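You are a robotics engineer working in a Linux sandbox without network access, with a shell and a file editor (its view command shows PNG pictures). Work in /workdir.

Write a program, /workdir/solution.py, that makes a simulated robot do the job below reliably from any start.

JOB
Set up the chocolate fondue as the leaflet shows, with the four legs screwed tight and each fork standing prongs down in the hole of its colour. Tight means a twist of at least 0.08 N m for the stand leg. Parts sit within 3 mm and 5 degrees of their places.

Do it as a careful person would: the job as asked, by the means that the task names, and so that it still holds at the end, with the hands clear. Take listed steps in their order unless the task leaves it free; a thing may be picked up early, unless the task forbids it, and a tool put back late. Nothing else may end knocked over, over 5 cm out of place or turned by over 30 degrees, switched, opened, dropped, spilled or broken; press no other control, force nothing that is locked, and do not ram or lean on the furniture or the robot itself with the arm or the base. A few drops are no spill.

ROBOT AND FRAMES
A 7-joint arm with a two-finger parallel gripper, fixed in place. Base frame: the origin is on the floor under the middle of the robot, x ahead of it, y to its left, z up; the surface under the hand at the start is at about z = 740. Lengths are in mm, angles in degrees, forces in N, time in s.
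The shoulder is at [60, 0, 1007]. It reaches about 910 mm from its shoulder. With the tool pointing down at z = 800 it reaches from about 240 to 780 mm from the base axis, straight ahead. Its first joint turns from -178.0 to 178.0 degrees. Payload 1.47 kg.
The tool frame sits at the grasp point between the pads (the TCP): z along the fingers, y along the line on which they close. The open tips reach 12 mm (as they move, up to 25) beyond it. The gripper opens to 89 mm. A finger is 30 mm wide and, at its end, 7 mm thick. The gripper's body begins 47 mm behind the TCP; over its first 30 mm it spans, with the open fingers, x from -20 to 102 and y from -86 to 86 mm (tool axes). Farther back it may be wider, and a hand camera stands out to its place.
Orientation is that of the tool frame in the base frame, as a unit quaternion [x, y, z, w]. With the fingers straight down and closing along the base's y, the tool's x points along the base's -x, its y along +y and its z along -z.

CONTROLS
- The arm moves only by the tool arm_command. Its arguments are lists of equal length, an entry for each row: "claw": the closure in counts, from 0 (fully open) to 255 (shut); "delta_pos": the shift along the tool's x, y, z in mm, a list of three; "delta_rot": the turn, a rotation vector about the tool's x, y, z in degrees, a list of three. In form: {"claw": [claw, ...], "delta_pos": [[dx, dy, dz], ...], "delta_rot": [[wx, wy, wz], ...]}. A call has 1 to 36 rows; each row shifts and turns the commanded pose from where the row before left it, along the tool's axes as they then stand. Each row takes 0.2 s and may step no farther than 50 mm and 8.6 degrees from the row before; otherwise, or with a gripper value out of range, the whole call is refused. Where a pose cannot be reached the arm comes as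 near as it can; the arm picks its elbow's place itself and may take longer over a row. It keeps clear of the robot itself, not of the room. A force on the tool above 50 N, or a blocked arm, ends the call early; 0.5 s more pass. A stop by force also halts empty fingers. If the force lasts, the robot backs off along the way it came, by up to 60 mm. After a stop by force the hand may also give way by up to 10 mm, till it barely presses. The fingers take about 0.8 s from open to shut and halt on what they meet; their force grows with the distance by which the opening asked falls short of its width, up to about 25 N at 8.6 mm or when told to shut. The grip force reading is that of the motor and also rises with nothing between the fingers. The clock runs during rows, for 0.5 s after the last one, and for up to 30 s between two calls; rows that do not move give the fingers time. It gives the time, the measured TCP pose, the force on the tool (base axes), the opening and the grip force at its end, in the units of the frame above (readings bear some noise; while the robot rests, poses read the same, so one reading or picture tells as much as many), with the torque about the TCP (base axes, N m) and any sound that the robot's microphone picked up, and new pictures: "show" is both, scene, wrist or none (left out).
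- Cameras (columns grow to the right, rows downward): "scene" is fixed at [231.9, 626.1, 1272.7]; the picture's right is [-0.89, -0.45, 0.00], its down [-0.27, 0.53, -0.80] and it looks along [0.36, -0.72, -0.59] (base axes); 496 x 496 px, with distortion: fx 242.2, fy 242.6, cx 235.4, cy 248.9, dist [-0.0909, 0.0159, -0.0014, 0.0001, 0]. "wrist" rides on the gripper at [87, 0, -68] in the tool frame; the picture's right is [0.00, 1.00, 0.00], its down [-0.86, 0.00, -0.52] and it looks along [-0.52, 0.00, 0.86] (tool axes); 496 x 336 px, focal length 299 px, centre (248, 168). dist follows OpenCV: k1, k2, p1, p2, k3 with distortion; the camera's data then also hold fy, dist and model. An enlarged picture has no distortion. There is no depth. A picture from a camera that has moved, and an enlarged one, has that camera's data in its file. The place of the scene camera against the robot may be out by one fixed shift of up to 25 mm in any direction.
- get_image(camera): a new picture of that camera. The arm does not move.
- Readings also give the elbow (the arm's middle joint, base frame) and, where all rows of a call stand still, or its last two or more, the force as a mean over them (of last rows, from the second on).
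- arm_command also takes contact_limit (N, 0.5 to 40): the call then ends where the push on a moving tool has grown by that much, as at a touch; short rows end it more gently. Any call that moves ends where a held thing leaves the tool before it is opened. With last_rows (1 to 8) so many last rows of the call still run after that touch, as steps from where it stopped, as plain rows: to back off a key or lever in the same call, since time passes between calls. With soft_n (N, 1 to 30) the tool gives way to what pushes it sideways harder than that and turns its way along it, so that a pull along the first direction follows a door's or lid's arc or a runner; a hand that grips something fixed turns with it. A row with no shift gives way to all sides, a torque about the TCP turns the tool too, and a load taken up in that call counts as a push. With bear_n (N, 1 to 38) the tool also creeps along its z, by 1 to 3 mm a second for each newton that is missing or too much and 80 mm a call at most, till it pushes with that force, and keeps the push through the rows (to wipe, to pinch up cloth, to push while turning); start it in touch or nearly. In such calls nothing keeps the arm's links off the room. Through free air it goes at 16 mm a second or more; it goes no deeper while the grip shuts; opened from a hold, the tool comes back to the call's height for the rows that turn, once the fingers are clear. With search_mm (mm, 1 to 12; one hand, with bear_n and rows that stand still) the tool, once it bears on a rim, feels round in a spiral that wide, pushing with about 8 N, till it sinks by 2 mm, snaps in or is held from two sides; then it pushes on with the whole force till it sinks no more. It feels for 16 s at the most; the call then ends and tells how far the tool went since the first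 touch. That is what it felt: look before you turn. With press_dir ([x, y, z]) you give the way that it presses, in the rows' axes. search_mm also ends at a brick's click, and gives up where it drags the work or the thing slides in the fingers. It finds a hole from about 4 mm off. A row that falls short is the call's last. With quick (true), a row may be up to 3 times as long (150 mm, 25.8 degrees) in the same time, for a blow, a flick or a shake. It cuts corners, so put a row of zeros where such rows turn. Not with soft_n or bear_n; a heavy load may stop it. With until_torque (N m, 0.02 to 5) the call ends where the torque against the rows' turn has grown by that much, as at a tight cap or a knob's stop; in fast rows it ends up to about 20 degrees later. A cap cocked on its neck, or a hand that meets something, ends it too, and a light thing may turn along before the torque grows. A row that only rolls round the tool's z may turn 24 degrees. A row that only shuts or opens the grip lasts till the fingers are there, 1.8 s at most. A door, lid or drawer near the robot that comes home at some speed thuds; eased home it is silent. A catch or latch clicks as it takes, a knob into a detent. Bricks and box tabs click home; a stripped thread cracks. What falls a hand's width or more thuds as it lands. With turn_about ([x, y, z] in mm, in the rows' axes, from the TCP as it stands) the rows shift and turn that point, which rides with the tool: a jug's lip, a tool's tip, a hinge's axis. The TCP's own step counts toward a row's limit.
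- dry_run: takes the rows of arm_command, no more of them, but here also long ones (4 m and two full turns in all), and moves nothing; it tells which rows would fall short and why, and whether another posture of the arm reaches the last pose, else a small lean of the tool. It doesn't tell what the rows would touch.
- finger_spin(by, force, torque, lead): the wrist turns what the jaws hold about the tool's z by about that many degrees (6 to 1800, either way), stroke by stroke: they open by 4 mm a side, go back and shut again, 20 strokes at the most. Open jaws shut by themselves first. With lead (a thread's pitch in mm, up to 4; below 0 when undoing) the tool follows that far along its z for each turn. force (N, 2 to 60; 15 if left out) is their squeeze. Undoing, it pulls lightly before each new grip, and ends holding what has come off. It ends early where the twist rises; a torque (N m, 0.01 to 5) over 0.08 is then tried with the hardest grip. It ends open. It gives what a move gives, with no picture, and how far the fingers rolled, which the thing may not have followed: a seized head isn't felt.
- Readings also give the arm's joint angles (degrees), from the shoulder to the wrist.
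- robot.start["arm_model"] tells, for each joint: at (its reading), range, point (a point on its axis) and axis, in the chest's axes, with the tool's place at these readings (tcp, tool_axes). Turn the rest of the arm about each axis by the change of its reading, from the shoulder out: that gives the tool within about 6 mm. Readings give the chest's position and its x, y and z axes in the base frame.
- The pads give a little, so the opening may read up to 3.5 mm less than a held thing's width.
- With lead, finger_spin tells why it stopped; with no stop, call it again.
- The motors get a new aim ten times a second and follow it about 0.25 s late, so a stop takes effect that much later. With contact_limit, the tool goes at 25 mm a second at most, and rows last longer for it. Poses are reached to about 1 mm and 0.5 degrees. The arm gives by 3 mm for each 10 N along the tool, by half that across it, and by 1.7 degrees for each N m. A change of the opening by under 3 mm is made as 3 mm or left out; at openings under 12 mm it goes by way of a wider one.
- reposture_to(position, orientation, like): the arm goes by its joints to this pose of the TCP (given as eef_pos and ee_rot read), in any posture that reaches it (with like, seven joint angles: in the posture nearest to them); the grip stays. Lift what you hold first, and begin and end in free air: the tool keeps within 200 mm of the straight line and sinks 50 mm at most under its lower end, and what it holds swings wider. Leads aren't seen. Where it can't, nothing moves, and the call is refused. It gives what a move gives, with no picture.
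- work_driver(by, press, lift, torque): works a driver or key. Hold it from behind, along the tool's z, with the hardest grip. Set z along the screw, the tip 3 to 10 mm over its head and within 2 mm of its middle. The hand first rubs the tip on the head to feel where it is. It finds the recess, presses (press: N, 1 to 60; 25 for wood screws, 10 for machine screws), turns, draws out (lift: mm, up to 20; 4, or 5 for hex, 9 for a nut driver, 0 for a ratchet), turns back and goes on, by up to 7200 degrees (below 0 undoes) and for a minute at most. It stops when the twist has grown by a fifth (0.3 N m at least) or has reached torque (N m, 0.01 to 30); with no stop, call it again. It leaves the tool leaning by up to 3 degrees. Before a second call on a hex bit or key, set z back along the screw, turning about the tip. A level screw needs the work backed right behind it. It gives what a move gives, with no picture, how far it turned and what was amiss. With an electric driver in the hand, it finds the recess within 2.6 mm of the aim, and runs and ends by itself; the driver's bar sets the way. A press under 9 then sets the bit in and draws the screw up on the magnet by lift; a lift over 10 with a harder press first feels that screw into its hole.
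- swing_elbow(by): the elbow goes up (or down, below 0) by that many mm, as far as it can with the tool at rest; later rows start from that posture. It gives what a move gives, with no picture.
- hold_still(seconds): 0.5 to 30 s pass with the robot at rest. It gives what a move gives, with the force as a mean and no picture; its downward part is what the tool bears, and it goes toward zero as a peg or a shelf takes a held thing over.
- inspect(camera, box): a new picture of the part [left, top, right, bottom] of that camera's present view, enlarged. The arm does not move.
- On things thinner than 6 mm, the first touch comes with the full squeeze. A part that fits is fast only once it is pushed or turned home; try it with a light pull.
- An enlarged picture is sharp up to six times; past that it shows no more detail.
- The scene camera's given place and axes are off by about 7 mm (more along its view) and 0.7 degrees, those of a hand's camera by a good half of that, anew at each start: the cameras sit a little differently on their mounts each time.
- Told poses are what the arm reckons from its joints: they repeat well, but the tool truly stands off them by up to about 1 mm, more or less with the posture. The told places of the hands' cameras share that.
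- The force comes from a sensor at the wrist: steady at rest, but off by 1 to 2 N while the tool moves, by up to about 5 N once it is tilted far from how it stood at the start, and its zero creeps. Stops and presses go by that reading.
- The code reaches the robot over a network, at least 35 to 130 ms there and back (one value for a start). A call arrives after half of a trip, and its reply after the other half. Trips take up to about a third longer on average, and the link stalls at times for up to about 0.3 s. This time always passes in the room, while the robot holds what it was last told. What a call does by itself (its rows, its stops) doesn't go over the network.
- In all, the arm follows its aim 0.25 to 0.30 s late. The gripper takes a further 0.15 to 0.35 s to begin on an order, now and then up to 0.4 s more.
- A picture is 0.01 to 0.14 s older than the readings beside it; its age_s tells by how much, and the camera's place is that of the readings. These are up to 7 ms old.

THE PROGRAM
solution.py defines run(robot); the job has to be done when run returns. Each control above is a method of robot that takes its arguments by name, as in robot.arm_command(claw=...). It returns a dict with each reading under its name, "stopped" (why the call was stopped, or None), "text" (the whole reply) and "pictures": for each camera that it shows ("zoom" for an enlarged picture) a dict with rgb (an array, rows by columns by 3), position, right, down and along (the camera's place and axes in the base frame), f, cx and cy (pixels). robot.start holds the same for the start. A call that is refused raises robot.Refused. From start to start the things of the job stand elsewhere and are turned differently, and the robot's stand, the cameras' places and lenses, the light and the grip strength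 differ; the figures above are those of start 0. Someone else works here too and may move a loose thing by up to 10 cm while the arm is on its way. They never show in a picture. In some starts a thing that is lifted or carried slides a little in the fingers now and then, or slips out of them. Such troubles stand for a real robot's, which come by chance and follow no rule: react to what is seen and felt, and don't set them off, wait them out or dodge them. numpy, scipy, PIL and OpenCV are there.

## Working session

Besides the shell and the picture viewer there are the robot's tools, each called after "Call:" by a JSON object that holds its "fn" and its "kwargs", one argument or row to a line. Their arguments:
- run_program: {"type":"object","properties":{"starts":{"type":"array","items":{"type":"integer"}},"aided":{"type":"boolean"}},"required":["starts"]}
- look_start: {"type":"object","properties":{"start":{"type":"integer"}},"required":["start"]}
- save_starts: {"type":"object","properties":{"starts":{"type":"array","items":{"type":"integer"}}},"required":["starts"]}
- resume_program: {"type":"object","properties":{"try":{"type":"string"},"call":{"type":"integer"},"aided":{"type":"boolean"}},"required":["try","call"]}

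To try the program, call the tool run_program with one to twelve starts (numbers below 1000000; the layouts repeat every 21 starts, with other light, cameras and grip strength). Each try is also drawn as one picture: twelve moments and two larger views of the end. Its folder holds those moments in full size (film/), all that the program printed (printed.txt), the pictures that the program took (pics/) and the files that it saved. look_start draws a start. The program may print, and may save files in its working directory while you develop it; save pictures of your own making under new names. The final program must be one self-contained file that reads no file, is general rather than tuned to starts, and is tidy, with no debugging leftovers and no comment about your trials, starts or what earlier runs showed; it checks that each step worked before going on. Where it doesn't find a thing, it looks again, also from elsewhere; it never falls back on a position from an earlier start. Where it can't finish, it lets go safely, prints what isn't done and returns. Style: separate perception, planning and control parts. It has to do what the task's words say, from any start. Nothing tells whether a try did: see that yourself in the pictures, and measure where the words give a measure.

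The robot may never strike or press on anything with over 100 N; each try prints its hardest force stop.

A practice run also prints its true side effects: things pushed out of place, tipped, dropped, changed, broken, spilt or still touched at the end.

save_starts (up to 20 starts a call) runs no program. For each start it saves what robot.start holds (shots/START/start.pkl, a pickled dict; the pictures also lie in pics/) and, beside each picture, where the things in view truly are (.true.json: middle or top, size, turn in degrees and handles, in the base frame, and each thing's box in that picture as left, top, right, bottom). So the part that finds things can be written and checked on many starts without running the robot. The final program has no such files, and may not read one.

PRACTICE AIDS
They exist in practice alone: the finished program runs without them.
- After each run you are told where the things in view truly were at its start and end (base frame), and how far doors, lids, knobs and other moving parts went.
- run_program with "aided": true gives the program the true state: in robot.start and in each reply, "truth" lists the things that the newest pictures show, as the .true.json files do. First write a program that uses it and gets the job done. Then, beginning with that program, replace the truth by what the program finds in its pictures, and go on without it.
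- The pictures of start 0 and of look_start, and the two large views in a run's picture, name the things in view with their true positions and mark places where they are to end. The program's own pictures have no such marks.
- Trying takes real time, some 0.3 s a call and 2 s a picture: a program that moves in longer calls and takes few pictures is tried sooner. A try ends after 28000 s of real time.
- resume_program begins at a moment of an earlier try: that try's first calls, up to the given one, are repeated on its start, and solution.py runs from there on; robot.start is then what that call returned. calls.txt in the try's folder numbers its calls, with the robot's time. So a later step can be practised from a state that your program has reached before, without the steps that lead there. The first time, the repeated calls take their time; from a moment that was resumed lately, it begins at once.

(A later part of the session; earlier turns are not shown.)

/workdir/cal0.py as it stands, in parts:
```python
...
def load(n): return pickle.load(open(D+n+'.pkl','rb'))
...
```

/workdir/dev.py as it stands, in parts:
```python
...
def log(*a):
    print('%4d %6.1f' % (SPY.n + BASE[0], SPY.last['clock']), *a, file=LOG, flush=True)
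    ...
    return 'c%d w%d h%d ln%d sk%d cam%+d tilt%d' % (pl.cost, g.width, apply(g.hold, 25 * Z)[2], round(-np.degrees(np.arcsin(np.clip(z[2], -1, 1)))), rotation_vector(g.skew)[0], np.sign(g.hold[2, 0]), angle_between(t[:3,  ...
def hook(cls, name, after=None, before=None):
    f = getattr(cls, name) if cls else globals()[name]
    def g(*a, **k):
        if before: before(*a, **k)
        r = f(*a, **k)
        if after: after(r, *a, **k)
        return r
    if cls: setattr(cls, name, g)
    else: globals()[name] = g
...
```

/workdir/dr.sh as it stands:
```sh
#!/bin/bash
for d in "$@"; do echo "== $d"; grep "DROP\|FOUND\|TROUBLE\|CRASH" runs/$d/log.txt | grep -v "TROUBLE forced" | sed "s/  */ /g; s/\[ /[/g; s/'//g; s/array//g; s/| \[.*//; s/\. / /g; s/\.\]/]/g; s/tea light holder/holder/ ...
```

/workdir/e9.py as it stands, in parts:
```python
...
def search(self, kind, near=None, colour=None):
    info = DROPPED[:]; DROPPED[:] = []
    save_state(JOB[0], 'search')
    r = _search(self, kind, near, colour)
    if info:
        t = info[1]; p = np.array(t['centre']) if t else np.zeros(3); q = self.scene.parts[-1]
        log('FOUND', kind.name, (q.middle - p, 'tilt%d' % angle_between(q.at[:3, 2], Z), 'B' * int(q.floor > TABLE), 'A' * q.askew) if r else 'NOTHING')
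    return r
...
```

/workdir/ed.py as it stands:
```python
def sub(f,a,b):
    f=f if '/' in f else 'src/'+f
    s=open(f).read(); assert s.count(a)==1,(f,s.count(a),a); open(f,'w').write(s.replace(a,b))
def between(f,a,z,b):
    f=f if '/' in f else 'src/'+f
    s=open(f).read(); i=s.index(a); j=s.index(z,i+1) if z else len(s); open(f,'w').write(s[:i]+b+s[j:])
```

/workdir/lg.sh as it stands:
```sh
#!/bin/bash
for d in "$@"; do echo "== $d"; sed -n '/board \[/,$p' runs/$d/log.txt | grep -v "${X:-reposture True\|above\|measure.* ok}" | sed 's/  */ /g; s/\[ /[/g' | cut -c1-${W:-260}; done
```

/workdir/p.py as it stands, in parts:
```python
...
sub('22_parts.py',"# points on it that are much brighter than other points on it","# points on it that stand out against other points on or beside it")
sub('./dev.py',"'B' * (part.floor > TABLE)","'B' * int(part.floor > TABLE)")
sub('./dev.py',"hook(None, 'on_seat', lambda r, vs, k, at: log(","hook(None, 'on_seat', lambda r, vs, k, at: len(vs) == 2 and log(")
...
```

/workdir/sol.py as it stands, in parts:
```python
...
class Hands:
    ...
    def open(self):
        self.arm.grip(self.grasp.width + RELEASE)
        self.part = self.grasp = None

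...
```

Call:
{"fn": "run_program", "kwargs": {
  "starts": [138,140,141,142,143,144,145,147,148,149,150,151],
  "aided": true
}}

```text
start 138: the program ran to its end; ended at 284 s after 171 calls; force stops 0; side effects: none; picture: runs/024_start138/film.png
truly, at the start (base frame, mm): fondue board middle [635.0, -20.0, 782.0], turned -90.0 degrees; tea light holder middle [461.0, 57.0, 748.0], turned 140.0 degrees; tea light middle [472.0, -23.0, 749.0], turned -58.0 degrees; pot ring middle [423.0, -309.0, 747.0], turned -69.0 degrees; fondue pot middle [666.0, -297.0, 771.0], turned 2.0 degrees; fondue pot lid middle [421.0, -130.0, 760.0], turned 74.0 degrees; dipping dish middle [390.0, 171.0, 756.0], turned -82.0 degrees; dipping dish middle [488.0, 214.0, 756.0], turned -180.0 degrees; dipping dish middle [498.0, 323.0, 756.0], turned 167.0 degrees; dipping dish middle [445.0, 419.0, 756.0], turned -172.0 degrees; fondue fork middle [641.0, 298.0, 764.0], turned -85.0 degrees; fondue fork middle [632.0, 411.0, 764.0], turned -85.0 degrees; fondue fork middle [648.0, 222.0, 764.0], turned -85.0 degrees; fondue fork middle [638.0, 336.0, 764.0], turned -85.0 degrees; fondue fork middle [645.0, 260.0, 764.0], turned -85.0 degrees; fondue fork middle [635.0, 373.0, 764.0], turned -85.0 degrees
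truly, at the end (base frame, mm): fondue board middle [635.0, -20.0, 782.0], turned -90.0 degrees; tea light holder middle [493.0, -211.0, 748.0], turned 109.0 degrees; tea light middle [472.0, -23.0, 749.0], turned -58.0 degrees; pot ring middle [423.0, -309.0, 747.0], turned -69.0 degrees; fondue pot middle [666.0, -297.0, 771.0], turned 2.0 degrees; fondue pot lid middle [421.0, -130.0, 760.0], turned 74.0 degrees; dipping dish middle [390.0, 171.0, 756.0], turned -82.0 degrees; dipping dish middle [488.0, 214.0, 756.0], turned -180.0 degrees; dipping dish middle [498.0, 323.0, 756.0], turned 167.0 degrees; dipping dish middle [445.0, 419.0, 756.0], turned -172.0 degrees; fondue fork middle [641.0, 298.0, 764.0], turned -85.0 degrees; fondue fork middle [632.0, 411.0, 764.0], turned -85.0 degrees; fondue fork middle [648.0, 222.0, 764.0], turned -85.0 degrees; fondue fork middle [638.0, 336.0, 764.0], turned -85.0 degrees; fondue fork middle [645.0, 260.0, 764.0], turned -85.0 degrees; fondue fork middle [635.0, 373.0, 764.0], turned -85.0 degrees

start 140: the program ran to its end; ended at 422 s after 247 calls; force stops 0; side effects: none; picture: runs/024_start140/film.png
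truly, at the start (base frame, mm): fondue board middle [428.0, 470.0, 782.0], turned -45.0 degrees; tea light holder middle [215.0, 363.0, 748.0], turned 124.0 degrees; tea light middle [306.0, 336.0, 749.0], turned -25.0 degrees; pot ring middle [526.0, 181.0, 747.0], turned -55.0 degrees; fondue pot middle [647.0, 293.0, 771.0], turned 45.0 degrees; fondue pot lid middle [369.0, 249.0, 760.0], turned -133.0 degrees; dipping dish middle [240.0, 280.0, 756.0], turned -145.0 degrees; dipping dish middle [153.0, 521.0, 756.0], turned 45.0 degrees; dipping dish middle [180.0, 441.0, 756.0], turned 144.0 degrees; dipping dish middle [27.0, 514.0, 756.0], turned -120.0 degrees; fondue fork middle [207.0, 659.0, 764.0], turned -44.0 degrees; fondue fork middle [125.0, 738.0, 764.0], turned -44.0 degrees; fondue fork middle [262.0, 606.0, 764.0], turned -44.0 degrees; fondue fork middle [180.0, 685.0, 764.0], turned -44.0 degrees; fondue fork middle [235.0, 632.0, 764.0], turned -44.0 degrees; fondue fork middle [153.0, 711.0, 764.0], turned -44.0 degrees
truly, at the end (base frame, mm): fondue board middle [428.0, 470.0, 782.0], turned -45.0 degrees; tea light holder middle [215.0, 363.0, 748.0], turned 124.0 degrees; tea light middle [306.0, 336.0, 749.0], turned -25.0 degrees; pot ring middle [381.0, 255.0, 747.0], turned -53.0 degrees; fondue pot middle [647.0, 293.0, 771.0], turned 45.0 degrees; fondue pot lid middle [114.0, 571.0, 778.0], turned -93.0 degrees; dipping dish middle [240.0, 280.0, 756.0], turned -145.0 degrees; dipping dish middle [153.0, 521.0, 756.0], turned 45.0 degrees; dipping dish middle [180.0, 441.0, 756.0], turned 144.0 degrees; dipping dish middle [27.0, 514.0, 756.0], turned -120.0 degrees; fondue fork middle [213.0, 664.0, 764.0], turned -43.0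 degrees; fondue fork middle [125.0, 738.0, 764.0], turned -44.0 degrees; fondue fork middle [262.0, 606.0, 764.0], turned -44.0 degrees; fondue fork middle [180.0, 685.0, 764.0], turned -44.0 degrees; fondue fork middle [235.0, 632.0, 764.0], turned -44.0 degrees; fondue fork middle [153.0, 711.0, 764.0], turned -44.0 degrees

start 141: the program ran to its end; ended at 292 s after 173 calls; force stops 0; side effects: none; picture: runs/024_start141/film.png
truly, at the start (base frame, mm): fondue board middle [634.0, 91.0, 782.0], turned -92.0 degrees; tea light holder middle [485.0, 200.0, 748.0], turned 70.0 degrees; tea light middle [401.0, 211.0, 749.0], turned -173.0 degrees; pot ring middle [416.0, -213.0, 747.0], turned 80.0 degrees; fondue pot middle [594.0, -199.0, 771.0], turned 2.0 degrees; fondue pot lid middle [443.0, 61.0, 760.0], turned 156.0 degrees; dipping dish middle [388.0, 319.0, 756.0], turned 23.0 degrees; dipping dish middle [507.0, 419.0, 756.0], turned 92.0 degrees; dipping dish middle [412.0, 445.0, 756.0], turned 171.0 degrees; dipping dish middle [500.0, 319.0, 756.0], turned 159.0 degrees; fondue fork middle [639.0, 380.0, 764.0], turned -90.0 degrees; fondue fork middle [640.0, 494.0, 764.0], turned -90.0 degrees; fondue fork middle [639.0, 304.0, 764.0], turned -90.0 degrees; fondue fork middle [640.0, 418.0, 764.0], turned -90.0 degrees; fondue fork middle [639.0, 342.0, 764.0], turned -90.0 degrees; fondue fork middle [640.0, 456.0, 764.0], turned -90.0 degrees
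truly, at the end (base frame, mm): fondue board middle [634.0, 91.0, 782.0], turned -92.0 degrees; tea light holder middle [487.0, 218.0, 748.0], turned 58.0 degrees; tea light middle [401.0, 211.0, 749.0], turned -173.0 degrees; pot ring middle [416.0, -213.0, 747.0], turned 80.0 degrees; fondue pot middle [594.0, -199.0, 771.0], turned 2.0 degrees; fondue pot lid middle [443.0, 61.0, 760.0], turned 156.0 degrees; dipping dish middle [388.0, 319.0, 756.0], turned 23.0 degrees; dipping dish middle [507.0, 419.0, 756.0], turned 92.0 degrees; dipping dish middle [412.0, 445.0, 756.0], turned 171.0 degrees; dipping dish middle [500.0, 319.0, 756.0], turned 159.0 degrees; fondue fork middle [639.0, 380.0, 764.0], turned -90.0 degrees; fondue fork middle [640.0, 494.0, 764.0], turned -90.0 degrees; fondue fork middle [639.0, 304.0, 764.0], turned -90.0 degrees; fondue fork middle [640.0, 418.0, 764.0], turned -90.0 degrees; fondue fork middle [639.0, 342.0, 764.0], turned -90.0 degrees; fondue fork middle [640.0, 456.0, 764.0], turned -90.0 degrees

start 142: the program ran to its end; ended at 2961 s after 1505 calls; force stops 0; side effects: none; picture: runs/024_start142/film.png
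truly, at the start (base frame, mm): fondue board middle [523.0, 386.0, 782.0], turned -44.0 degrees; tea light holder middle [350.0, 361.0, 748.0], turned -141.0 degrees; tea light middle [218.0, 504.0, 749.0], turned -142.0 degrees; pot ring middle [531.0, 47.0, 747.0], turned -138.0 degrees; fondue pot middle [858.0, 220.0, 771.0], turned 132.0 degrees; fondue pot lid middle [444.0, 167.0, 760.0], turned -140.0 degrees; dipping dish middle [347.0, 246.0, 756.0], turned -49.0 degrees; dipping dish middle [248.0, 307.0, 756.0], turned 6.0 degrees; dipping dish middle [192.0, 383.0, 756.0], turned 64.0 degrees; dipping dish middle [111.0, 530.0, 756.0], turned 54.0 degrees; fondue fork middle [281.0, 620.0, 764.0], turned -32.0 degrees; fondue fork middle [184.0, 680.0, 764.0], turned -32.0 degrees; fondue fork middle [345.0, 580.0, 764.0], turned -32.0 degrees; fondue fork middle [248.0, 640.0, 764.0], turned -32.0 degrees; fondue fork middle [313.0, 600.0, 764.0], turned -32.0 degrees; fondue fork middle [216.0, 660.0, 764.0], turned -32.0 degrees
truly, at the end (base frame, mm): fondue board middle [574.0, 434.0, 782.0], turned -26.0 degrees; tea light holder middle [350.0, 361.0, 748.0], turned -141.0 degrees; tea light middle [218.0, 504.0, 749.0], turned -142.0 degrees; pot ring middle [531.0, 47.0, 747.0], turned -138.0 degrees; fondue pot middle [858.0, 220.0, 771.0], turned 132.0 degrees; fondue pot lid middle [444.0, 167.0, 760.0], turned -140.0 degrees; dipping dish middle [347.0, 246.0, 756.0], turned -49.0 degrees; dipping dish middle [248.0, 307.0, 756.0], turned 6.0 degrees; dipping dish middle [192.0, 383.0, 756.0], turned 64.0 degrees; dipping dish middle [111.0, 530.0, 756.0], turned 54.0 degrees; fondue fork middle [281.0, 620.0, 764.0], turned -32.0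 degrees; fondue fork middle [184.0, 680.0, 764.0], turned -32.0 degrees; fondue fork middle [531.0, 533.0, 849.0], turned 10.0 degrees; fondue fork middle [679.0, 465.0, 849.0], turned 37.0 degrees; fondue fork middle [577.0, 432.0, 768.0], turned -172.0 degrees; fondue fork middle [745.0, 434.0, 849.0], turned -69.0 degrees

start 143: the program ran to its end; ended at 305 s after 177 calls; force stops 0; side effects: none; picture: runs/024_start143/film.png
truly, at the start (base frame, mm): fondue board middle [652.0, -27.0, 782.0], turned -90.0 degrees; tea light holder middle [476.0, 102.0, 748.0], turned 151.0 degrees; tea light middle [366.0, 132.0, 749.0], turned -124.0 degrees; pot ring middle [484.0, -311.0, 747.0], turned 38.0 degrees; fondue pot middle [658.0, -310.0, 771.0], turned -5.0 degrees; fondue pot lid middle [434.0, -119.0, 760.0], turned 44.0 degrees; dipping dish middle [397.0, 443.0, 756.0], turned -69.0 degrees; dipping dish middle [483.0, 245.0, 756.0], turned 102.0 degrees; dipping dish middle [414.0, 10.0, 756.0], turned -3.0 degrees; dipping dish middle [403.0, 329.0, 756.0], turned 80.0 degrees; fondue fork middle [619.0, 285.0, 764.0], turned -81.0 degrees; fondue fork middle [602.0, 398.0, 764.0], turned -81.0 degrees; fondue fork middle [630.0, 210.0, 764.0], turned -81.0 degrees; fondue fork middle [613.0, 323.0, 764.0], turned -81.0 degrees; fondue fork middle [625.0, 248.0, 764.0], turned -81.0 degrees; fondue fork middle [608.0, 360.0, 764.0], turned -81.0 degrees
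truly, at the end (base frame, mm): fondue board middle [652.0, -27.0, 782.0], turned -90.0 degrees; tea light holder middle [476.0, 102.0, 748.0], turned 151.0 degrees; tea light middle [366.0, 132.0, 749.0], turned -124.0 degrees; pot ring middle [484.0, -311.0, 747.0], turned 38.0 degrees; fondue pot middle [658.0, -310.0, 771.0], turned -5.0 degrees; fondue pot lid middle [458.0, -114.0, 760.0], turned 38.0 degrees; dipping dish middle [397.0, 443.0, 756.0], turned -69.0 degrees; dipping dish middle [483.0, 245.0, 756.0], turned 102.0 degrees; dipping dish middle [414.0, 10.0, 756.0], turned -3.0 degrees; dipping dish middle [403.0, 329.0, 756.0], turned 80.0 degrees; fondue fork middle [619.0, 285.0, 764.0], turned -81.0 degrees; fondue fork middle [602.0, 398.0, 764.0], turned -81.0 degrees; fondue fork middle [630.0, 210.0, 764.0], turned -81.0 degrees; fondue fork middle [613.0, 323.0, 764.0], turned -81.0 degrees; fondue fork middle [625.0, 248.0, 764.0], turned -81.0 degrees; fondue fork middle [608.0, 360.0, 764.0], turned -81.0 degrees

start 144: the program ran to its end; ended at 221 s after 120 calls; force stops 0; side effects: none; picture: runs/024_start144/film.png
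truly, at the start (base frame, mm): fondue board middle [635.0, 80.0, 782.0], turned -90.0 degrees; tea light holder middle [378.0, 221.0, 748.0], turned 112.0 degrees; tea light middle [376.0, 435.0, 749.0], turned 74.0 degrees; pot ring middle [500.0, -190.0, 747.0], turned -70.0 degrees; fondue pot middle [665.0, -218.0, 771.0], turned 0.0 degrees; fondue pot lid middle [413.0, -12.0, 760.0], turned -108.0 degrees; dipping dish middle [473.0, 175.0, 756.0], turned -61.0 degrees; dipping dish middle [426.0, 326.0, 756.0], turned 119.0 degrees; dipping dish middle [411.0, 567.0, 756.0], turned -83.0 degrees; dipping dish middle [697.0, 558.0, 756.0], turned 71.0 degrees; fondue fork middle [643.0, 368.0, 764.0], turned -97.0 degrees; fondue fork middle [656.0, 481.0, 764.0], turned -97.0 degrees; fondue fork middle [634.0, 292.0, 764.0], turned -97.0 degrees; fondue fork middle [647.0, 406.0, 764.0], turned -97.0 degrees; fondue fork middle [638.0, 330.0, 764.0], turned -97.0 degrees; fondue fork middle [651.0, 443.0, 764.0], turned -97.0 degrees
truly, at the end (base frame, mm): fondue board middle [635.0, 80.0, 782.0], turned -90.0 degrees; tea light holder middle [393.0, 115.0, 748.0], turned 108.0 degrees; tea light middle [376.0, 435.0, 749.0], turned 74.0 degrees; pot ring middle [500.0, -190.0, 747.0], turned -70.0 degrees; fondue pot middle [665.0, -218.0, 771.0], turned 0.0 degrees; fondue pot lid middle [413.0, -12.0, 760.0], turned -108.0 degrees; dipping dish middle [473.0, 175.0, 756.0], turned -61.0 degrees; dipping dish middle [426.0, 326.0, 756.0], turned 119.0 degrees; dipping dish middle [411.0, 567.0, 756.0], turned -83.0 degrees; dipping dish middle [697.0, 558.0, 756.0], turned 71.0 degrees; fondue fork middle [643.0, 368.0, 764.0], turned -97.0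 degrees; fondue fork middle [656.0, 481.0, 764.0], turned -97.0 degrees; fondue fork middle [634.0, 292.0, 764.0], turned -97.0 degrees; fondue fork middle [647.0, 406.0, 764.0], turned -97.0 degrees; fondue fork middle [638.0, 330.0, 764.0], turned -97.0 degrees; fondue fork middle [651.0, 443.0, 764.0], turned -97.0 degrees

start 145: the program ran to its end; ended at 2738 s after 1506 calls; force stops 0; side effects: none; picture: runs/024_start145/film.png
truly, at the start (base frame, mm): fondue board middle [500.0, 403.0, 782.0], turned -45.0 degrees; tea light holder middle [326.0, 222.0, 748.0], turned 96.0 degrees; tea light middle [366.0, 142.0, 749.0], turned -137.0 degrees; pot ring middle [606.0, 121.0, 747.0], turned -30.0 degrees; fondue pot middle [725.0, 236.0, 771.0], turned 43.0 degrees; fondue pot lid middle [462.0, 188.0, 760.0], turned -135.0 degrees; dipping dish middle [326.0, 368.0, 756.0], turned 116.0 degrees; dipping dish middle [67.0, 548.0, 756.0], turned -158.0 degrees; dipping dish middle [117.0, 452.0, 756.0], turned 27.0 degrees; dipping dish middle [248.0, 313.0, 756.0], turned 89.0 degrees; fondue fork middle [288.0, 624.0, 764.0], turned -47.0 degrees; fondue fork middle [209.0, 707.0, 764.0], turned -47.0 degrees; fondue fork middle [340.0, 569.0, 764.0], turned -47.0 degrees; fondue fork middle [262.0, 652.0, 764.0], turned -47.0 degrees; fondue fork middle [314.0, 597.0, 764.0], turned -47.0 degrees; fondue fork middle [235.0, 680.0, 764.0], turned -47.0 degrees
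truly, at the end (base frame, mm): fondue board middle [500.0, 403.0, 782.0], turned -45.0 degrees; tea light holder middle [326.0, 222.0, 748.0], turned 96.0 degrees; tea light middle [366.0, 142.0, 749.0], turned -137.0 degrees; pot ring middle [606.0, 121.0, 747.0], turned -30.0 degrees; fondue pot middle [725.0, 236.0, 771.0], turned 43.0 degrees; fondue pot lid middle [462.0, 188.0, 760.0], turned -135.0 degrees; dipping dish middle [326.0, 368.0, 756.0], turned 116.0 degrees; dipping dish middle [67.0, 550.0, 756.0], turned -159.0 degrees; dipping dish middle [117.0, 452.0, 756.0], turned 27.0 degrees; dipping dish middle [248.0, 313.0, 756.0], turned 89.0 degrees; fondue fork middle [286.0, 627.0, 764.0], turned -46.0 degrees; fondue fork middle [465.0, 539.0, 849.0], turned -118.0 degrees; fondue fork middle [492.0, 518.0, 849.0], turned -101.0 degrees; fondue fork middle [614.0, 398.0, 849.0], turned -144.0 degrees; fondue fork middle [638.0, 374.0, 849.0], turned -55.0 degrees; fondue fork middle [661.0, 351.0, 849.0], turned -146.0 degrees

start 147: the program ran to its end; ended at 310 s after 183 calls; force stops 0; side effects: none; picture: runs/024_start147/film.png
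truly, at the start (base frame, mm): fondue board middle [635.0, -20.0, 782.0], turned -90.0 degrees; tea light holder middle [471.0, 9.0, 748.0], turned 108.0 degrees; tea light middle [447.0, 95.0, 749.0], turned 156.0 degrees; pot ring middle [458.0, -300.0, 747.0], turned -59.0 degrees; fondue pot middle [665.0, -318.0, 771.0], turned 0.0 degrees; fondue pot lid middle [415.0, -127.0, 760.0], turned 171.0 degrees; dipping dish middle [371.0, 141.0, 756.0], turned 14.0 degrees; dipping dish middle [386.0, 432.0, 756.0], turned 86.0 degrees; dipping dish middle [492.0, 262.0, 756.0], turned -96.0 degrees; dipping dish middle [494.0, 344.0, 756.0], turned 156.0 degrees; fondue fork middle [656.0, 272.0, 764.0], turned -92.0 degrees; fondue fork middle [659.0, 386.0, 764.0], turned -92.0 degrees; fondue fork middle [653.0, 196.0, 764.0], turned -92.0 degrees; fondue fork middle [657.0, 310.0, 764.0], turned -92.0 degrees; fondue fork middle [654.0, 234.0, 764.0], turned -92.0 degrees; fondue fork middle [658.0, 348.0, 764.0], turned -92.0 degrees
truly, at the end (base frame, mm): fondue board middle [635.0, -20.0, 782.0], turned -90.0 degrees; tea light holder middle [429.0, 224.0, 748.0], turned 145.0 degrees; tea light middle [447.0, 95.0, 749.0], turned 156.0 degrees; pot ring middle [458.0, -300.0, 747.0], turned -59.0 degrees; fondue pot middle [665.0, -318.0, 771.0], turned 0.0 degrees; fondue pot lid middle [415.0, -127.0, 760.0], turned 171.0 degrees; dipping dish middle [371.0, 141.0, 756.0], turned 14.0 degrees; dipping dish middle [386.0, 432.0, 756.0], turned 86.0 degrees; dipping dish middle [492.0, 262.0, 756.0], turned -96.0 degrees; dipping dish middle [494.0, 344.0, 756.0], turned 156.0 degrees; fondue fork middle [656.0, 272.0, 764.0], turned -92.0 degrees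; fondue fork middle [659.0, 386.0, 764.0], turned -92.0 degrees; fondue fork middle [653.0, 196.0, 764.0], turned -92.0 degrees; fondue fork middle [657.0, 310.0, 764.0], turned -92.0 degrees; fondue fork middle [654.0, 234.0, 764.0], turned -92.0 degrees; fondue fork middle [658.0, 348.0, 764.0], turned -92.0 degrees

start 148: the program ran to its end; ended at 2192 s after 1149 calls; force stops 0; side effects: none; picture: runs/024_start148/film.png
truly, at the start (base frame, mm): fondue board middle [538.0, 344.0, 782.0], turned -46.0 degrees; tea light holder middle [357.0, 166.0, 748.0], turned 67.0 degrees; tea light middle [270.0, 250.0, 749.0], turned 145.0 degrees; pot ring middle [591.0, -7.0, 747.0], turned 36.0 degrees; fondue pot middle [799.0, 185.0, 771.0], turned 140.0 degrees; fondue pot lid middle [477.0, 128.0, 760.0], turned -54.0 degrees; dipping dish middle [375.0, 274.0, 756.0], turned -170.0 degrees; dipping dish middle [312.0, 342.0, 756.0], turned 36.0 degrees; dipping dish middle [223.0, 470.0, 756.0], turned 80.0 degrees; dipping dish middle [102.0, 461.0, 756.0], turned 131.0 degrees; fondue fork middle [341.0, 555.0, 764.0], turned -43.0 degrees; fondue fork middle [257.0, 633.0, 764.0], turned -43.0 degrees; fondue fork middle [397.0, 504.0, 764.0], turned -43.0 degrees; fondue fork middle [313.0, 581.0, 764.0], turned -43.0 degrees; fondue fork middle [369.0, 530.0, 764.0], turned -43.0 degrees; fondue fork middle [285.0, 607.0, 764.0], turned -43.0 degrees
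truly, at the end (base frame, mm): fondue board middle [538.0, 344.0, 782.0], turned -46.0 degrees; tea light holder middle [357.0, 166.0, 748.0], turned 67.0 degrees; tea light middle [270.0, 249.0, 749.0], turned 146.0 degrees; pot ring middle [591.0, -7.0, 747.0], turned 36.0 degrees; fondue pot middle [799.0, 185.0, 771.0], turned 140.0 degrees; fondue pot lid middle [477.0, 128.0, 760.0], turned -54.0 degrees; dipping dish middle [375.0, 274.0, 756.0], turned -170.0 degrees; dipping dish middle [312.0, 342.0, 756.0], turned 36.0 degrees; dipping dish middle [223.0, 470.0, 756.0], turned 80.0 degrees; dipping dish middle [102.0, 461.0, 756.0], turned 131.0 degrees; fondue fork middle [341.0, 555.0, 764.0], turned -43.0 degrees; fondue fork middle [257.0, 633.0, 764.0], turned -43.0 degrees; fondue fork middle [534.0, 453.0, 849.0], turned 21.0 degrees; fondue fork middle [600.0, 416.0, 746.0], turned 43.0 degrees; fondue fork middle [674.0, 313.0, 849.0], turned -39.0 degrees; fondue fork middle [285.0, 607.0, 764.0], turned -43.0 degrees

start 149: the program ran to its end; ended at 398 s after 250 calls; force stops 0; side effects: none; picture: runs/024_start149/film.png
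truly, at the start (base frame, mm): fondue board middle [654.0, 31.0, 782.0], turned -91.0 degrees; tea light holder middle [379.0, 26.0, 748.0], turned 50.0 degrees; tea light middle [493.0, 223.0, 749.0], turned 105.0 degrees; pot ring middle [404.0, -263.0, 747.0], turned -110.0 degrees; fondue pot middle [691.0, -258.0, 771.0], turned 130.0 degrees; fondue pot lid middle [423.0, -97.0, 760.0], turned -174.0 degrees; dipping dish middle [360.0, 358.0, 756.0], turned 139.0 degrees; dipping dish middle [469.0, 42.0, 756.0], turned -47.0 degrees; dipping dish middle [454.0, 302.0, 756.0], turned 165.0 degrees; dipping dish middle [428.0, 515.0, 756.0], turned -96.0 degrees; fondue fork middle [637.0, 354.0, 764.0], turned -84.0 degrees; fondue fork middle [626.0, 468.0, 764.0], turned -84.0 degrees; fondue fork middle [645.0, 279.0, 764.0], turned -84.0 degrees; fondue fork middle [633.0, 392.0, 764.0], turned -84.0 degrees; fondue fork middle [641.0, 317.0, 764.0], turned -84.0 degrees; fondue fork middle [630.0, 430.0, 764.0], turned -84.0 degrees
truly, at the end (base frame, mm): fondue board middle [654.0, 31.0, 782.0], turned -91.0 degrees; tea light holder middle [379.0, 26.0, 748.0], turned 50.0 degrees; tea light middle [493.0, 223.0, 749.0], turned 105.0 degrees; pot ring middle [441.0, -154.0, 747.0], turned -110.0 degrees; fondue pot middle [691.0, -258.0, 771.0], turned 130.0 degrees; fondue pot lid middle [656.0, 104.0, 783.0], turned -160.0 degrees; dipping dish middle [469.0, 42.0, 756.0], turned -47.0 degrees; fondue fork middle [637.0, 354.0, 764.0], turned -84.0 degrees; fondue fork middle [626.0, 468.0, 764.0], turned -84.0 degrees; fondue fork middle [645.0, 279.0, 764.0], turned -84.0 degrees; fondue fork middle [633.0, 392.0, 764.0], turned -84.0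 degrees; fondue fork middle [641.0, 317.0, 764.0], turned -84.0 degrees; fondue fork middle [630.0, 430.0, 764.0], turned -84.0 degrees; stand leg middle [533.0, -279.0, 749.0], turned -25.0 degrees; stand leg middle [672.0, -439.0, 749.0], turned -91.0 degrees; stand leg middle [472.0, -412.0, 749.0], turned -112.0 degrees

start 150: the program ran to its end; ended at 338 s after 197 calls; force stops 0; side effects: none; picture: runs/024_start150/film.png
truly, at the start (base frame, mm): fondue board middle [633.0, 187.0, 782.0], turned -92.0 degrees; tea light holder middle [482.0, 188.0, 748.0], turned -167.0 degrees; tea light middle [375.0, 215.0, 749.0], turned -68.0 degrees; pot ring middle [407.0, -135.0, 747.0], turned 12.0 degrees; fondue pot middle [745.0, -117.0, 771.0], turned -65.0 degrees; fondue pot lid middle [443.0, 49.0, 760.0], turned -165.0 degrees; dipping dish middle [480.0, 310.0, 756.0], turned 143.0 degrees; dipping dish middle [383.0, 368.0, 756.0], turned 179.0 degrees; dipping dish middle [371.0, 485.0, 756.0], turned 168.0 degrees; dipping dish middle [693.0, 539.0, 756.0], turned 107.0 degrees; fondue fork middle [546.0, 499.0, 764.0], turned -79.0 degrees; fondue fork middle [524.0, 611.0, 764.0], turned -79.0 degrees; fondue fork middle [560.0, 425.0, 764.0], turned -79.0 degrees; fondue fork middle [538.0, 537.0, 764.0], turned -79.0 degrees; fondue fork middle [553.0, 462.0, 764.0], turned -79.0 degrees; fondue fork middle [531.0, 574.0, 764.0], turned -79.0 degrees
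truly, at the end (base frame, mm): fondue board middle [633.0, 187.0, 782.0], turned -92.0 degrees; tea light holder middle [634.0, 187.0, 764.0], turned -172.0 degrees; tea light middle [375.0, 215.0, 749.0], turned -68.0 degrees; pot ring middle [407.0, -135.0, 747.0], turned 12.0 degrees; fondue pot middle [745.0, -117.0, 771.0], turned -65.0 degrees; fondue pot lid middle [443.0, 49.0, 760.0], turned -165.0 degrees; dipping dish middle [480.0, 310.0, 756.0], turned 143.0 degrees; dipping dish middle [383.0, 368.0, 756.0], turned 179.0 degrees; dipping dish middle [371.0, 485.0, 756.0], turned 168.0 degrees; fondue fork middle [560.0, 425.0, 764.0], turned -79.0 degrees; stand leg middle [559.0, -155.0, 749.0], turned 0.0 degrees; stand leg middle [555.0, -229.0, 749.0], turned -45.0 degrees; stand leg middle [732.0, -273.0, 749.0], turned -53.0 degrees; stand leg middle [572.0, -78.0, 749.0], turned 38.0 degrees

start 151: the program ran to its end; ended at 2256 s after 1171 calls; force stops 0; side effects: none; picture: runs/024_start151/film.png
truly, at the start (base frame, mm): fondue board middle [498.0, 400.0, 782.0], turned -45.0 degrees; tea light holder middle [336.0, 182.0, 748.0], turned -144.0 degrees; tea light middle [306.0, 361.0, 749.0], turned -124.0 degrees; pot ring middle [593.0, 118.0, 747.0], turned -55.0 degrees; fondue pot middle [805.0, 249.0, 771.0], turned 78.0 degrees; fondue pot lid middle [467.0, 191.0, 760.0], turned -135.0 degrees; dipping dish middle [205.0, 384.0, 756.0], turned 120.0 degrees; dipping dish middle [365.0, 301.0, 756.0], turned 148.0 degrees; dipping dish middle [189.0, 482.0, 756.0], turned -51.0 degrees; dipping dish middle [75.0, 481.0, 756.0], turned 144.0 degrees; fondue fork middle [287.0, 627.0, 764.0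], turned -49.0 degrees; fondue fork middle [212.0, 713.0, 764.0], turned -49.0 degrees; fondue fork middle [337.0, 569.0, 764.0], turned -49.0 degrees; fondue fork middle [262.0, 655.0, 764.0], turned -49.0 degrees; fondue fork middle [312.0, 598.0, 764.0], turned -49.0 degrees; fondue fork middle [237.0, 684.0, 764.0], turned -49.0 degrees
truly, at the end (base frame, mm): fondue board middle [516.0, 399.0, 782.0], turned -51.0 degrees; tea light holder middle [336.0, 182.0, 748.0], turned -144.0 degrees; tea light middle [306.0, 361.0, 749.0], turned -124.0 degrees; pot ring middle [593.0, 118.0, 747.0], turned -55.0 degrees; fondue pot middle [805.0, 249.0, 771.0], turned 78.0 degrees; fondue pot lid middle [467.0, 191.0, 760.0], turned -135.0 degrees; dipping dish middle [205.0, 384.0, 756.0], turned 120.0 degrees; dipping dish middle [365.0, 301.0, 756.0], turned 148.0 degrees; dipping dish middle [189.0, 482.0, 756.0], turned -51.0 degrees; dipping dish middle [75.0, 481.0, 756.0], turned 144.0 degrees; fondue fork middle [287.0, 627.0, 764.0], turned -49.0 degrees; fondue fork middle [212.0, 713.0, 764.0], turned -49.0 degrees; fondue fork middle [523.0, 509.0, 849.0], turned -110.0 degrees; fondue fork middle [629.0, 382.0, 849.0], turned -59.0 degrees; fondue fork middle [538.0, -20.0, 746.0], turned 37.0 degrees; fondue fork middle [237.0, 684.0, 764.0], turned -49.0 degrees
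```

```bash
cd /workdir; for s in 138 140 141 143 144 147 149 150; do grep -B8 "END {" runs/024_start$s/log.txt | tail -9 | cut -c1-160 | grep -v "\^\^" | tail -5; echo; done
```

```text
    def _pd(p): return '%s tilt%d %s%s' % (p.middle, angle_between(p.at[:3, 2], Z), 'A' * p.askew, 'B' * int(p.floor > TABLE))
                                                                                    ~~~~^~~~~~~~~
TypeError: can't multiply sequence by non-int of type 'numpy.bool'

 171  284.2 END {} 19 cpu 77

    def _pd(p): return '%s tilt%d %s%s' % (p.middle, angle_between(p.at[:3, 2], Z), 'A' * p.askew, 'B' * int(p.floor > TABLE))
                                                                                    ~~~~^~~~~~~~~
TypeError: can't multiply sequence by non-int of type 'numpy.bool'

 247  421.4 END {} 19 cpu 105

    def _pd(p): return '%s tilt%d %s%s' % (p.middle, angle_between(p.at[:3, 2], Z), 'A' * p.askew, 'B' * int(p.floor > TABLE))
                                                                                    ~~~~^~~~~~~~~
TypeError: can't multiply sequence by non-int of type 'numpy.bool'

 173  292.1 END {} 19 cpu 78

    def _pd(p): return '%s tilt%d %s%s' % (p.middle, angle_between(p.at[:3, 2], Z), 'A' * p.askew, 'B' * int(p.floor > TABLE))
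                                                                                    ~~~~^~~~~~~~~
TypeError: can't multiply sequence by non-int of type 'numpy.bool'

 177  304.8 END {} 19 cpu 85

    def _pd(p): return '%s tilt%d %s%s' % (p.middle, angle_between(p.at[:3, 2], Z), 'A' * p.askew, 'B' * int(p.floor > TABLE))
                                                                                    ~~~~^~~~~~~~~
TypeError: can't multiply sequence by non-int of type 'numpy.bool'

 120  220.8 END {} 19 cpu 65

    def _pd(p): return '%s tilt%d %s%s' % (p.middle, angle_between(p.at[:3, 2], Z), 'A' * p.askew, 'B' * int(p.floor > TABLE))
                                                                                    ~~~~^~~~~~~~~
TypeError: can't multiply sequence by non-int of type 'numpy.bool'

 183  309.6 END {} 19 cpu 79

    def _pd(p): return '%s tilt%d %s%s' % (p.middle, angle_between(p.at[:3, 2], Z), 'A' * p.askew, 'B' * int(p.floor > TABLE))
                                                                                    ~~~~^~~~~~~~~
TypeError: can't multiply sequence by non-int of type 'numpy.bool'

 250  397.5 END {} 19 cpu 76

    def _pd(p): return '%s tilt%d %s%s' % (p.middle, angle_between(p.at[:3, 2], Z), 'A' * p.askew, 'B' * int(p.floor > TABLE))
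                                                                                    ~~~~^~~~~~~~~
TypeError: can't multiply sequence by non-int of type 'numpy.bool'

 197  338.4 END {} 19 cpu 99
```

```bash
cd /workdir && W=330 ./dr.sh 024_start{142,145,148,151}
```

```text
== 024_start142

87 fork low 98 tilt0 0 (([2.7, -2.5, 109 ]), tilt, 3, [764.0, 934.0]) | FNOTHING
330 fork low 98 tilt0 0 (([-0.8, -2 , 109 ]), tilt, 0, [764.0, 934.0]) | FNOTHING
556 fork low 40 tilt0 48 (([-21.6, -6.8, 28 ]), tilt, 90, [759.0, 776.0]) | F(([29.9, 96.4, 0.7]), tilt90, B) |  the fork is not where it was |  there is no room to take it |  there is no room to take it |  there is no room to take it |  there is no room to take it |  there is no room to take it |  there is no room to take it | 
922 fork low 37 tilt0 38 (([-27.9, -19.5, 19 ]), tilt, 79, [736.0, 782.0]) | F(([1.5, 2.3, 1.4]), tilt79, B)
981 fork low 31 tilt0 69 (([3 , -16.3, 19 ]), tilt, 79, [735.0, 784.0]) | F(([1.3, 2.2, 1.8]), tilt79, B) |  the fork is not where it was |  the fingers met something on their way to the fork |  the fingers met something on their way to the fork

== 024_start145

85 fork low 71 tilt0 86 (([-7.7, 19.2, 24 ]), tilt, 90, [757.0, 771.0]) | F(([0.5, 2.1, 0.1]), tilt90, B)
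141 fork low 48 tilt0 64 (([-24 , 9.7, 28 ]), tilt, 90, [761.0, 775.0]) | F(([0.3, 2.5, 0.5]), tilt90, B)
237 fork low 33 tilt0 72 (([-13.3, -1.9, 6 ]), tilt, 90, [738.0, 754.0]) | F(([0.6, 2 , 1 ]), tilt91, )
313 fork low 73 tilt0 6 (([35.3, 79.6, 20 ]), tilt, 100, [737.0, 784.0]) | F(([1.1, 0.3, 1.7]), tilt100, )
460 fork low 36 tilt0 85 (([0.7, 26.6, 24 ]), tilt, 90, [757.0, 771.0]) | F(([0.7, 1.3, 0.2]), tilt90, B)
517 fork low 40 tilt0 19 (([-6.9, 33.8, 28 ]), tilt, 90, [762.0, 774.0]) | F(([10.9, 100 , -1.8]), tilt87, B) |  the middle right fork does not go in
739 fork low 38 tilt0 89 (([55.4, -29.8, 24 ]), tilt, 90, [757.0, 771.0]) | F(([-52.4, 57.1, 0.2]), tilt90, B)
796 fork low 41 tilt0 90 (([-13.7, 35.9, 21 ]), tilt, 77, [736.0, 787.0]) | F(([0.4, 1 , 0.9]), tilt77, B)
913 fork low 13 tilt0 29 (([-75 , 3.6, 6 ]), tilt, 90, [740.0, 752.0]) | F(([0.2, 0.3, 0.5]), tilt90, )
972 fork low 97 tilt0 0 (([-2.5, 0 , 109 ]), tilt, 1, [764.0, 934.0]) | FNOTHING

== 024_start148

85 fork low 14 tilt0 41 (([-35.6, -6 , 6 ]), tilt, 90, [739.0, 753.0]) | F(([1.4, 0.7, 0.7]), tilt90, )
145 fork low 43 tilt0 36 (([-36.7, 5.1, 28 ]), tilt, 90, [760.0, 776.0]) | F(([85.6, 51.9, 0.3]), tilt90, B) |  the inner left fork does not go in |  the fork is not where it was
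466 fork low 92 tilt0 11 (([8.7, 80.1, 6 ]), tilt, 90, [739.0, 753.0]) | F(([0.5, 0.3, 6.9]), tilt89, ) |  the arm was stopped: stopped in row 3: the held thing left the tool; the commanded pose is now the measured one |  there is no room to take it |  there is no room to take it |  there is no room to take it |  there is no roo
892 fork low 37 tilt0 46 (([-34.2, 13.8, 28 ]), tilt, 90, [761.0, 775.0]) | F(([79.5, 65.2, -1.2]), tilt88, B)
1064 fork low 59 tilt0 88 (([23.3, -13.8, 25 ]), tilt, 87, [753.0, 777.0]) | F(([0.4, 0.8, 0.5]), tilt86, B)

== 024_start151

92 fork low 97 tilt0 0 (([-3.9, -2.6, 109 ]), tilt, 3, [764.0, 934.0]) | FNOTHING
304 fork low 34 tilt0 51 (([-41.6, -43.2, 28 ]), tilt, 90, [760.0, 776.0]) | F(([0.9, 0.7, -0.1]), tilt90, B)
362 fork low 41 tilt0 29 (([-38.2, -12.9, 28 ]), tilt, 90, [761.0, 776.0]) | F(([0.7, 1.8, 0.2]), tilt90, B)
462 fork low 38 tilt0 51 (([-18.8, 13.2, 28 ]), tilt, 90, [762.0, 774.0]) | F(([-0.1, 1.8, 0.1]), tilt89, B)
558 fork low 97 tilt0 0 (([97.7, 28.5, 17 ]), tilt, 95, [740.0, 773.0]) | F(([1.3, 1.3, -1.3]), tilt95, ) |  the middle right fork does not go in |  the middle right fork does not go in |  the middle right fork does not go in |  the middle right fork does not go in |  the middle right fork does not go in |  the middle right fork
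```

```bash
cd /workdir && python3 - <<'EOF'
from ed import *
sub('./dev.py',"""        if before: before(*a, **k)
        r = f(*a, **k)
        if after: after(r, *a, **k)
""","""        if before: safely(before, *a, **k)
        r = f(*a, **k)
        if after: safely(after, r, *a, **k)
""")
sub('./dev.py',"def hook(cls","""def safely(f, *a, **k):
    try: f(*a, **k)
    except Exception: log('HOOKBUG', traceback.format_exc()[-200:].replace('\\n', ' '))
def hook(cls""")
sub('./dev.py',"'A' * p.askew","'A' * int(p.askew)")
sub('./e9.py',"'A' * q.askew","'A' * int(q.askew)")
EOF
X='reposture True\|above\|STATE search\|searchviews' W=200 ./lg.sh 024_start151 | awk '$1>=558' | head -60
```

```text
== 024_start151
 558 1042.6 DROP fork row 20/21 from [634.3 368.5 922.4] low 97 tilt0 0 (array([97.7, 28.5, 17. ]), 'tilt', 95, [740.0, 773.0]) w0.0
 558 1042.6 TROUBLE forced drop | ['fill', 'install', 'seat', 'insert', 'bring', 'follow'] [614.6 358.2 964.6] w0.0
 591 1087.2 examined fork 0.59 [733.3 398.3 755.7] tilt95 ['v137', 'v138', 'v139', 'v140'] T[e fork [-1.3 -1.3 1.3] y-71.0 t95]
 591 1087.2 SEARCHED fork [633.3 368.6 837.9] [733.3 398.3 755.7] tilt95 cpu 429
 591 1087.2 FOUND fork (array([1.3, 1.3, -1.3]), 'tilt95', '', '')
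 595 1091.6 measure leg ok 0.45 L0.40 [660.8 450.6 749.6] moved [0.3 0.2 0. ] -0.2 v142
 595 1091.6 plan fork c135 w12 h143 ln-38 sk8 cam+1 tilt40 table [30. 52. -0. 78. 3. 14. 27.] cpu 441
 599 1109.3 measure fork ok 0.54 L0.61 [732. 397.7 755.7] moved [-1.6 0.1 0. ] -0.5 v143
 607 1119.8 gripped w11.9 [0.7 -1.1 0.8] [0.1 -0. -0.1] 0.56 v144
 611 1130.9 in_hand w11.9 [-0.7 1.1 0.9] [-0. -0. -0.] 0.42 0.47 v145 T[e fork [2.3 -0.8 2.8] y37.0 t89]
 621 1143.3 lowered -2.2 touch [-56. 57. 56. 101. -17. 74. -120.]
 629 1157.9 measure fork ok 0.70 L0.70 [540.4 -21.3 744.3] moved [0.8 0. 0. ] 0.5 v146
 629 1157.9 plan fork c62 w12 h115 ln24 sk0 cam+1 tilt66 END [-1. 3. 10. 141. -39. 31. -86.] cpu 445
 635 1171.2 measure fork ok 0.72 L0.74 [540.4 -21.6 744.3] moved [0.2 -0.1 0. ] 0.1 v147
 644 1182.8 gripped w11.5 [2.1 0.8 -0.8] [-0. -0. -0.1] 0.67 v148
 647 1191.4 in_hand w11.5 [0.1 -0.7 -0. ] [0. 0. 0.] 0.33 0.51 v149 T[e fork [-4.7 12. -71.9] y-163.0 t3] T[e fork [-0.7 -1. -3.9] y-117.0 t2]
 657 1202.6 lowered 64.0 touch [-10. 44. 61. 122. 32. -49. -54.]
 658 1219.8 > arm_command {'bear_n': 5, 'search_mm': 4} | mean force: [-2.28, -3.35, 5.67] ; ft_torque: [0.19, -0.12, 0.25] ; gripper_width: 11.5 ; the tool went since the first touch: [-1.1, -0.3, -2
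 658 1219.8 settled [-1. 0.2 -2.5]
 661 1221.8 in_hand w11.5 [1.5 -0.3 -0.7] [0.1 -0. 0.2] 0.43 0.60 v150 T[e fork [-4.6 13.9 -71.5] y-163.0 t3] T[e fork [-0.6 -1.1 -2.5] y-114.0 t2]
 671 1233.0 lowered 63.2 touch [-7. 42. 57. 121. 31. -48. -51.]
 672 1250.2 > arm_command {'bear_n': 5, 'search_mm': 4} | mean force: [-3.17, -4.08, 5.73] ; ft_torque: [0.25, -0.07, 0.33] ; gripper_width: 11.5 ; the tool went since the first touch: [-1.4, -0.4, -2
 672 1250.2 settled [-0.9 -0.2 -2.4]
 675 1252.3 in_hand w11.5 [0.1 0.1 -0.1] [-0.1 0. -0.1] 0.53 0.52 v151 T[e fork [-7.6 9.6 -69.5] y-110.0 t3] T[e fork [-0.6 -1.4 -0.5] y-115.0 t2]
 682 1260.6 lowered 60.6 touch [-7. 40. 55. 124. 28. -47. -47.]
 683 1278.0 > arm_command {'bear_n': 5, 'search_mm': 4} | mean force: [-1.98, -3.61, 5.68] ; ft_torque: [0.19, -0.11, 0.28] ; gripper_width: 11.5 ; the tool went since the first touch: [-1.3, 0.2, -2.
 683 1278.0 settled [-1.5 0.4 -2.5]
 684 1279.0 TROUBLE the middle right fork does not go in | ['fill', 'install', 'seat', 'insert'] [607.4 353. 953.8] w11.5
 690 1288.1 in_hand w11.5 [0.5 1. 1.3] [-0. 0. 0.] 0.13 0.54 v153 T[e fork [-1.4 1.5 2.7] y37.0 t89]
 699 1299.6 lowered -2.0 touch [-42. 23. 47. 135. -69. 36. -67.]
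 707 1314.3 measure fork ok 0.70 L0.70 [537.7 -18. 744.3] moved [-2.8 3.5 0. ] 0.0 v154
 711 1317.7 measure leg ok 0.65 L0.49 [643.1 8.9 749.6] moved [1.9 -1.3 -0. ] -1.8 v156
 712 1317.7 measure leg ok 0.54 L0.51 [701. -20.2 749.6] moved [0.4 -0.3 0. ] -0.2 v157
 712 1317.7 plan fork c61 w12 h115 ln24 sk0 cam+1 tilt66 END [2. 2. 8. 142. -39. 31. -85.] cpu 452
 716 1328.3 measure fork ok 0.73 L0.72 [535.3 -15. 744.3] moved [-2.2 3.1 0. ] 0.2 v158
 728 1343.1 gripped w11.9 [0.6 0.7 -0.2] [-0.1 0. -0.1] 0.70 v159
 728 1343.1 NO LOW ROUTE
 732 1357.6 in_hand w11.5 [-0. -1. 0.] [0.1 -0. 0.1] 0.14 0.42 v160 T[e fork [-3.6 9.4 -73.8] y-110.0 t3] T[e fork [0.4 -0.6 -6.8] y-117.0 t1]
 737 1364.0 lowered 67.9 touch [2. 32. 43. 124. 26. -42. -36.]
 738 1381.2 > arm_command {'bear_n': 5, 'search_mm': 4} | mean force: [-1.93, -3.47, 5.7] ; ft_torque: [0.15, -0.13, 0.23] ; gripper_width: 11.5 ; the tool went since the first touch: [-1.0, -0.1, -2.
 738 1381.2 settled [-1. 0.2 -3. ]
 741 1383.0 in_hand w11.5 [-1.6 -0.1 0.7] [-0.1 0. -0.2] 0.35 0.44 v161 T[e fork [-3.5 12.5 -67.2] y-110.0 t3] T[e fork [-0.5 -0.5 -3.2] y-115.0 t1]
 751 1393.7 lowered 63.5 touch [4. 32. 40. 123. 25. -42. -34.]
 752 1410.9 > arm_command {'bear_n': 5, 'search_mm': 4} | mean force: [-2.16, -3.56, 5.67] ; ft_torque: [0.18, -0.12, 0.28] ; gripper_width: 11.5 ; the tool went since the first touch: [-1.2, -0.1, -2
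 752 1410.9 settled [-1.2 -0.1 -2.8]
 755 1413.0 in_hand w11.5 [-1.5 0.1 0.7] [0.2 0. 0.4] 0.36 0.43 v162 T[e fork [-7.7 10.9 -67.8] y-89.0 t3] T[e fork [-0.7 -1.1 1.2] y-115.0 t2]
 765 1424.1 lowered 59.3 touch [5. 31. 39. 126. 23. -43. -31.]
 766 1441.3 > arm_command {'bear_n': 5, 'search_mm': 4} | mean force: [-1.86, -3.34, 5.59] ; ft_torque: [0.18, -0.1, 0.27] ; gripper_width: 11.9 ; the tool went since the first touch: [-1.1, 1.0, -2.6
 766 1441.3 settled [-1.1 1.1 -2.7]
 767 1442.3 TROUBLE the middle right fork does not go in | ['fill', 'install', 'seat', 'insert'] [607.9 355.4 960.8] w11.9
 773 1451.4 in_hand w11.5 [1.5 1.1 3.7] [-0.2 -0. 0.1] 0.23 0.52 v164 T[e fork [-2.2 0.7 4.8] y39.0 t91]
 779 1459.7 lowered -2.6 touch [-53. 29. 60. 136. -76. 44. -62.]
 787 1474.4 measure fork ok 0.70 L0.70 [532.3 -10.4 744.3] moved [-3. 4.6 0. ] 0.0 v165
 791 1477.9 measure leg ok 0.64 L0.44 [643.6 8.6 749.6] moved [2.3 -1.5 -0. ] -1.8 v167
 792 1477.9 measure leg ok 0.51 L0.51 [701.6 -20.7 749.6] moved [0.8 -0.8 0. ] 0.0 v168
 792 1477.9 plan fork c60 w12 h115 ln24 sk0 cam+1 tilt66 END [8. 2. 3. 142. -39. 32. -85.] cpu 460
 796 1488.5 measure fork ok 0.70 L0.74 [533.7 -13.2 744.3] moved [1.4 -2.8 0. ] 0.0 v169
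 807 1502.2 gripped w11.5 [-0.3 1. 0.1] [-0. 0. -0.] 0.65 v170
 807 1502.2 NO LOW ROUTE
```

```bash
cd /workdir && cat > bm.py <<'EOF'
import pickle,glob,sys,os,numpy as np
for d in sys.argv[1:]:
    last=None
    for f in sorted(glob.glob('runs/%s/v*.pkl'%d),key=lambda s:int(os.path.basename(s)[1:].split('_')[0])):
        T=[t for t in pickle.load(open(f,'rb'))['truth'] if 'board' in t['name']]
        if T:
            c=(*T[0]['centre'][:2],T[0]['yaw'])
            if last is None or np.abs(np.subtract(c,last)).max()>1.5: print(d,os.path.basename(f),c); last=c
EOF
python3 bm.py 024_start151 024_start142
```

```text
024_start151 v001_loc.pkl (498.0, 400.0, -45.0)
024_start151 v132_trouble.pkl (516.0, 399.0, -51.0)
024_start142 v001_loc.pkl (523.0, 386.0, -44.0)
024_start142 v148_trouble.pkl (539.0, 386.0, -49.0)
024_start142 v173_loc.pkl (574.0, 434.0, -26.0)
```

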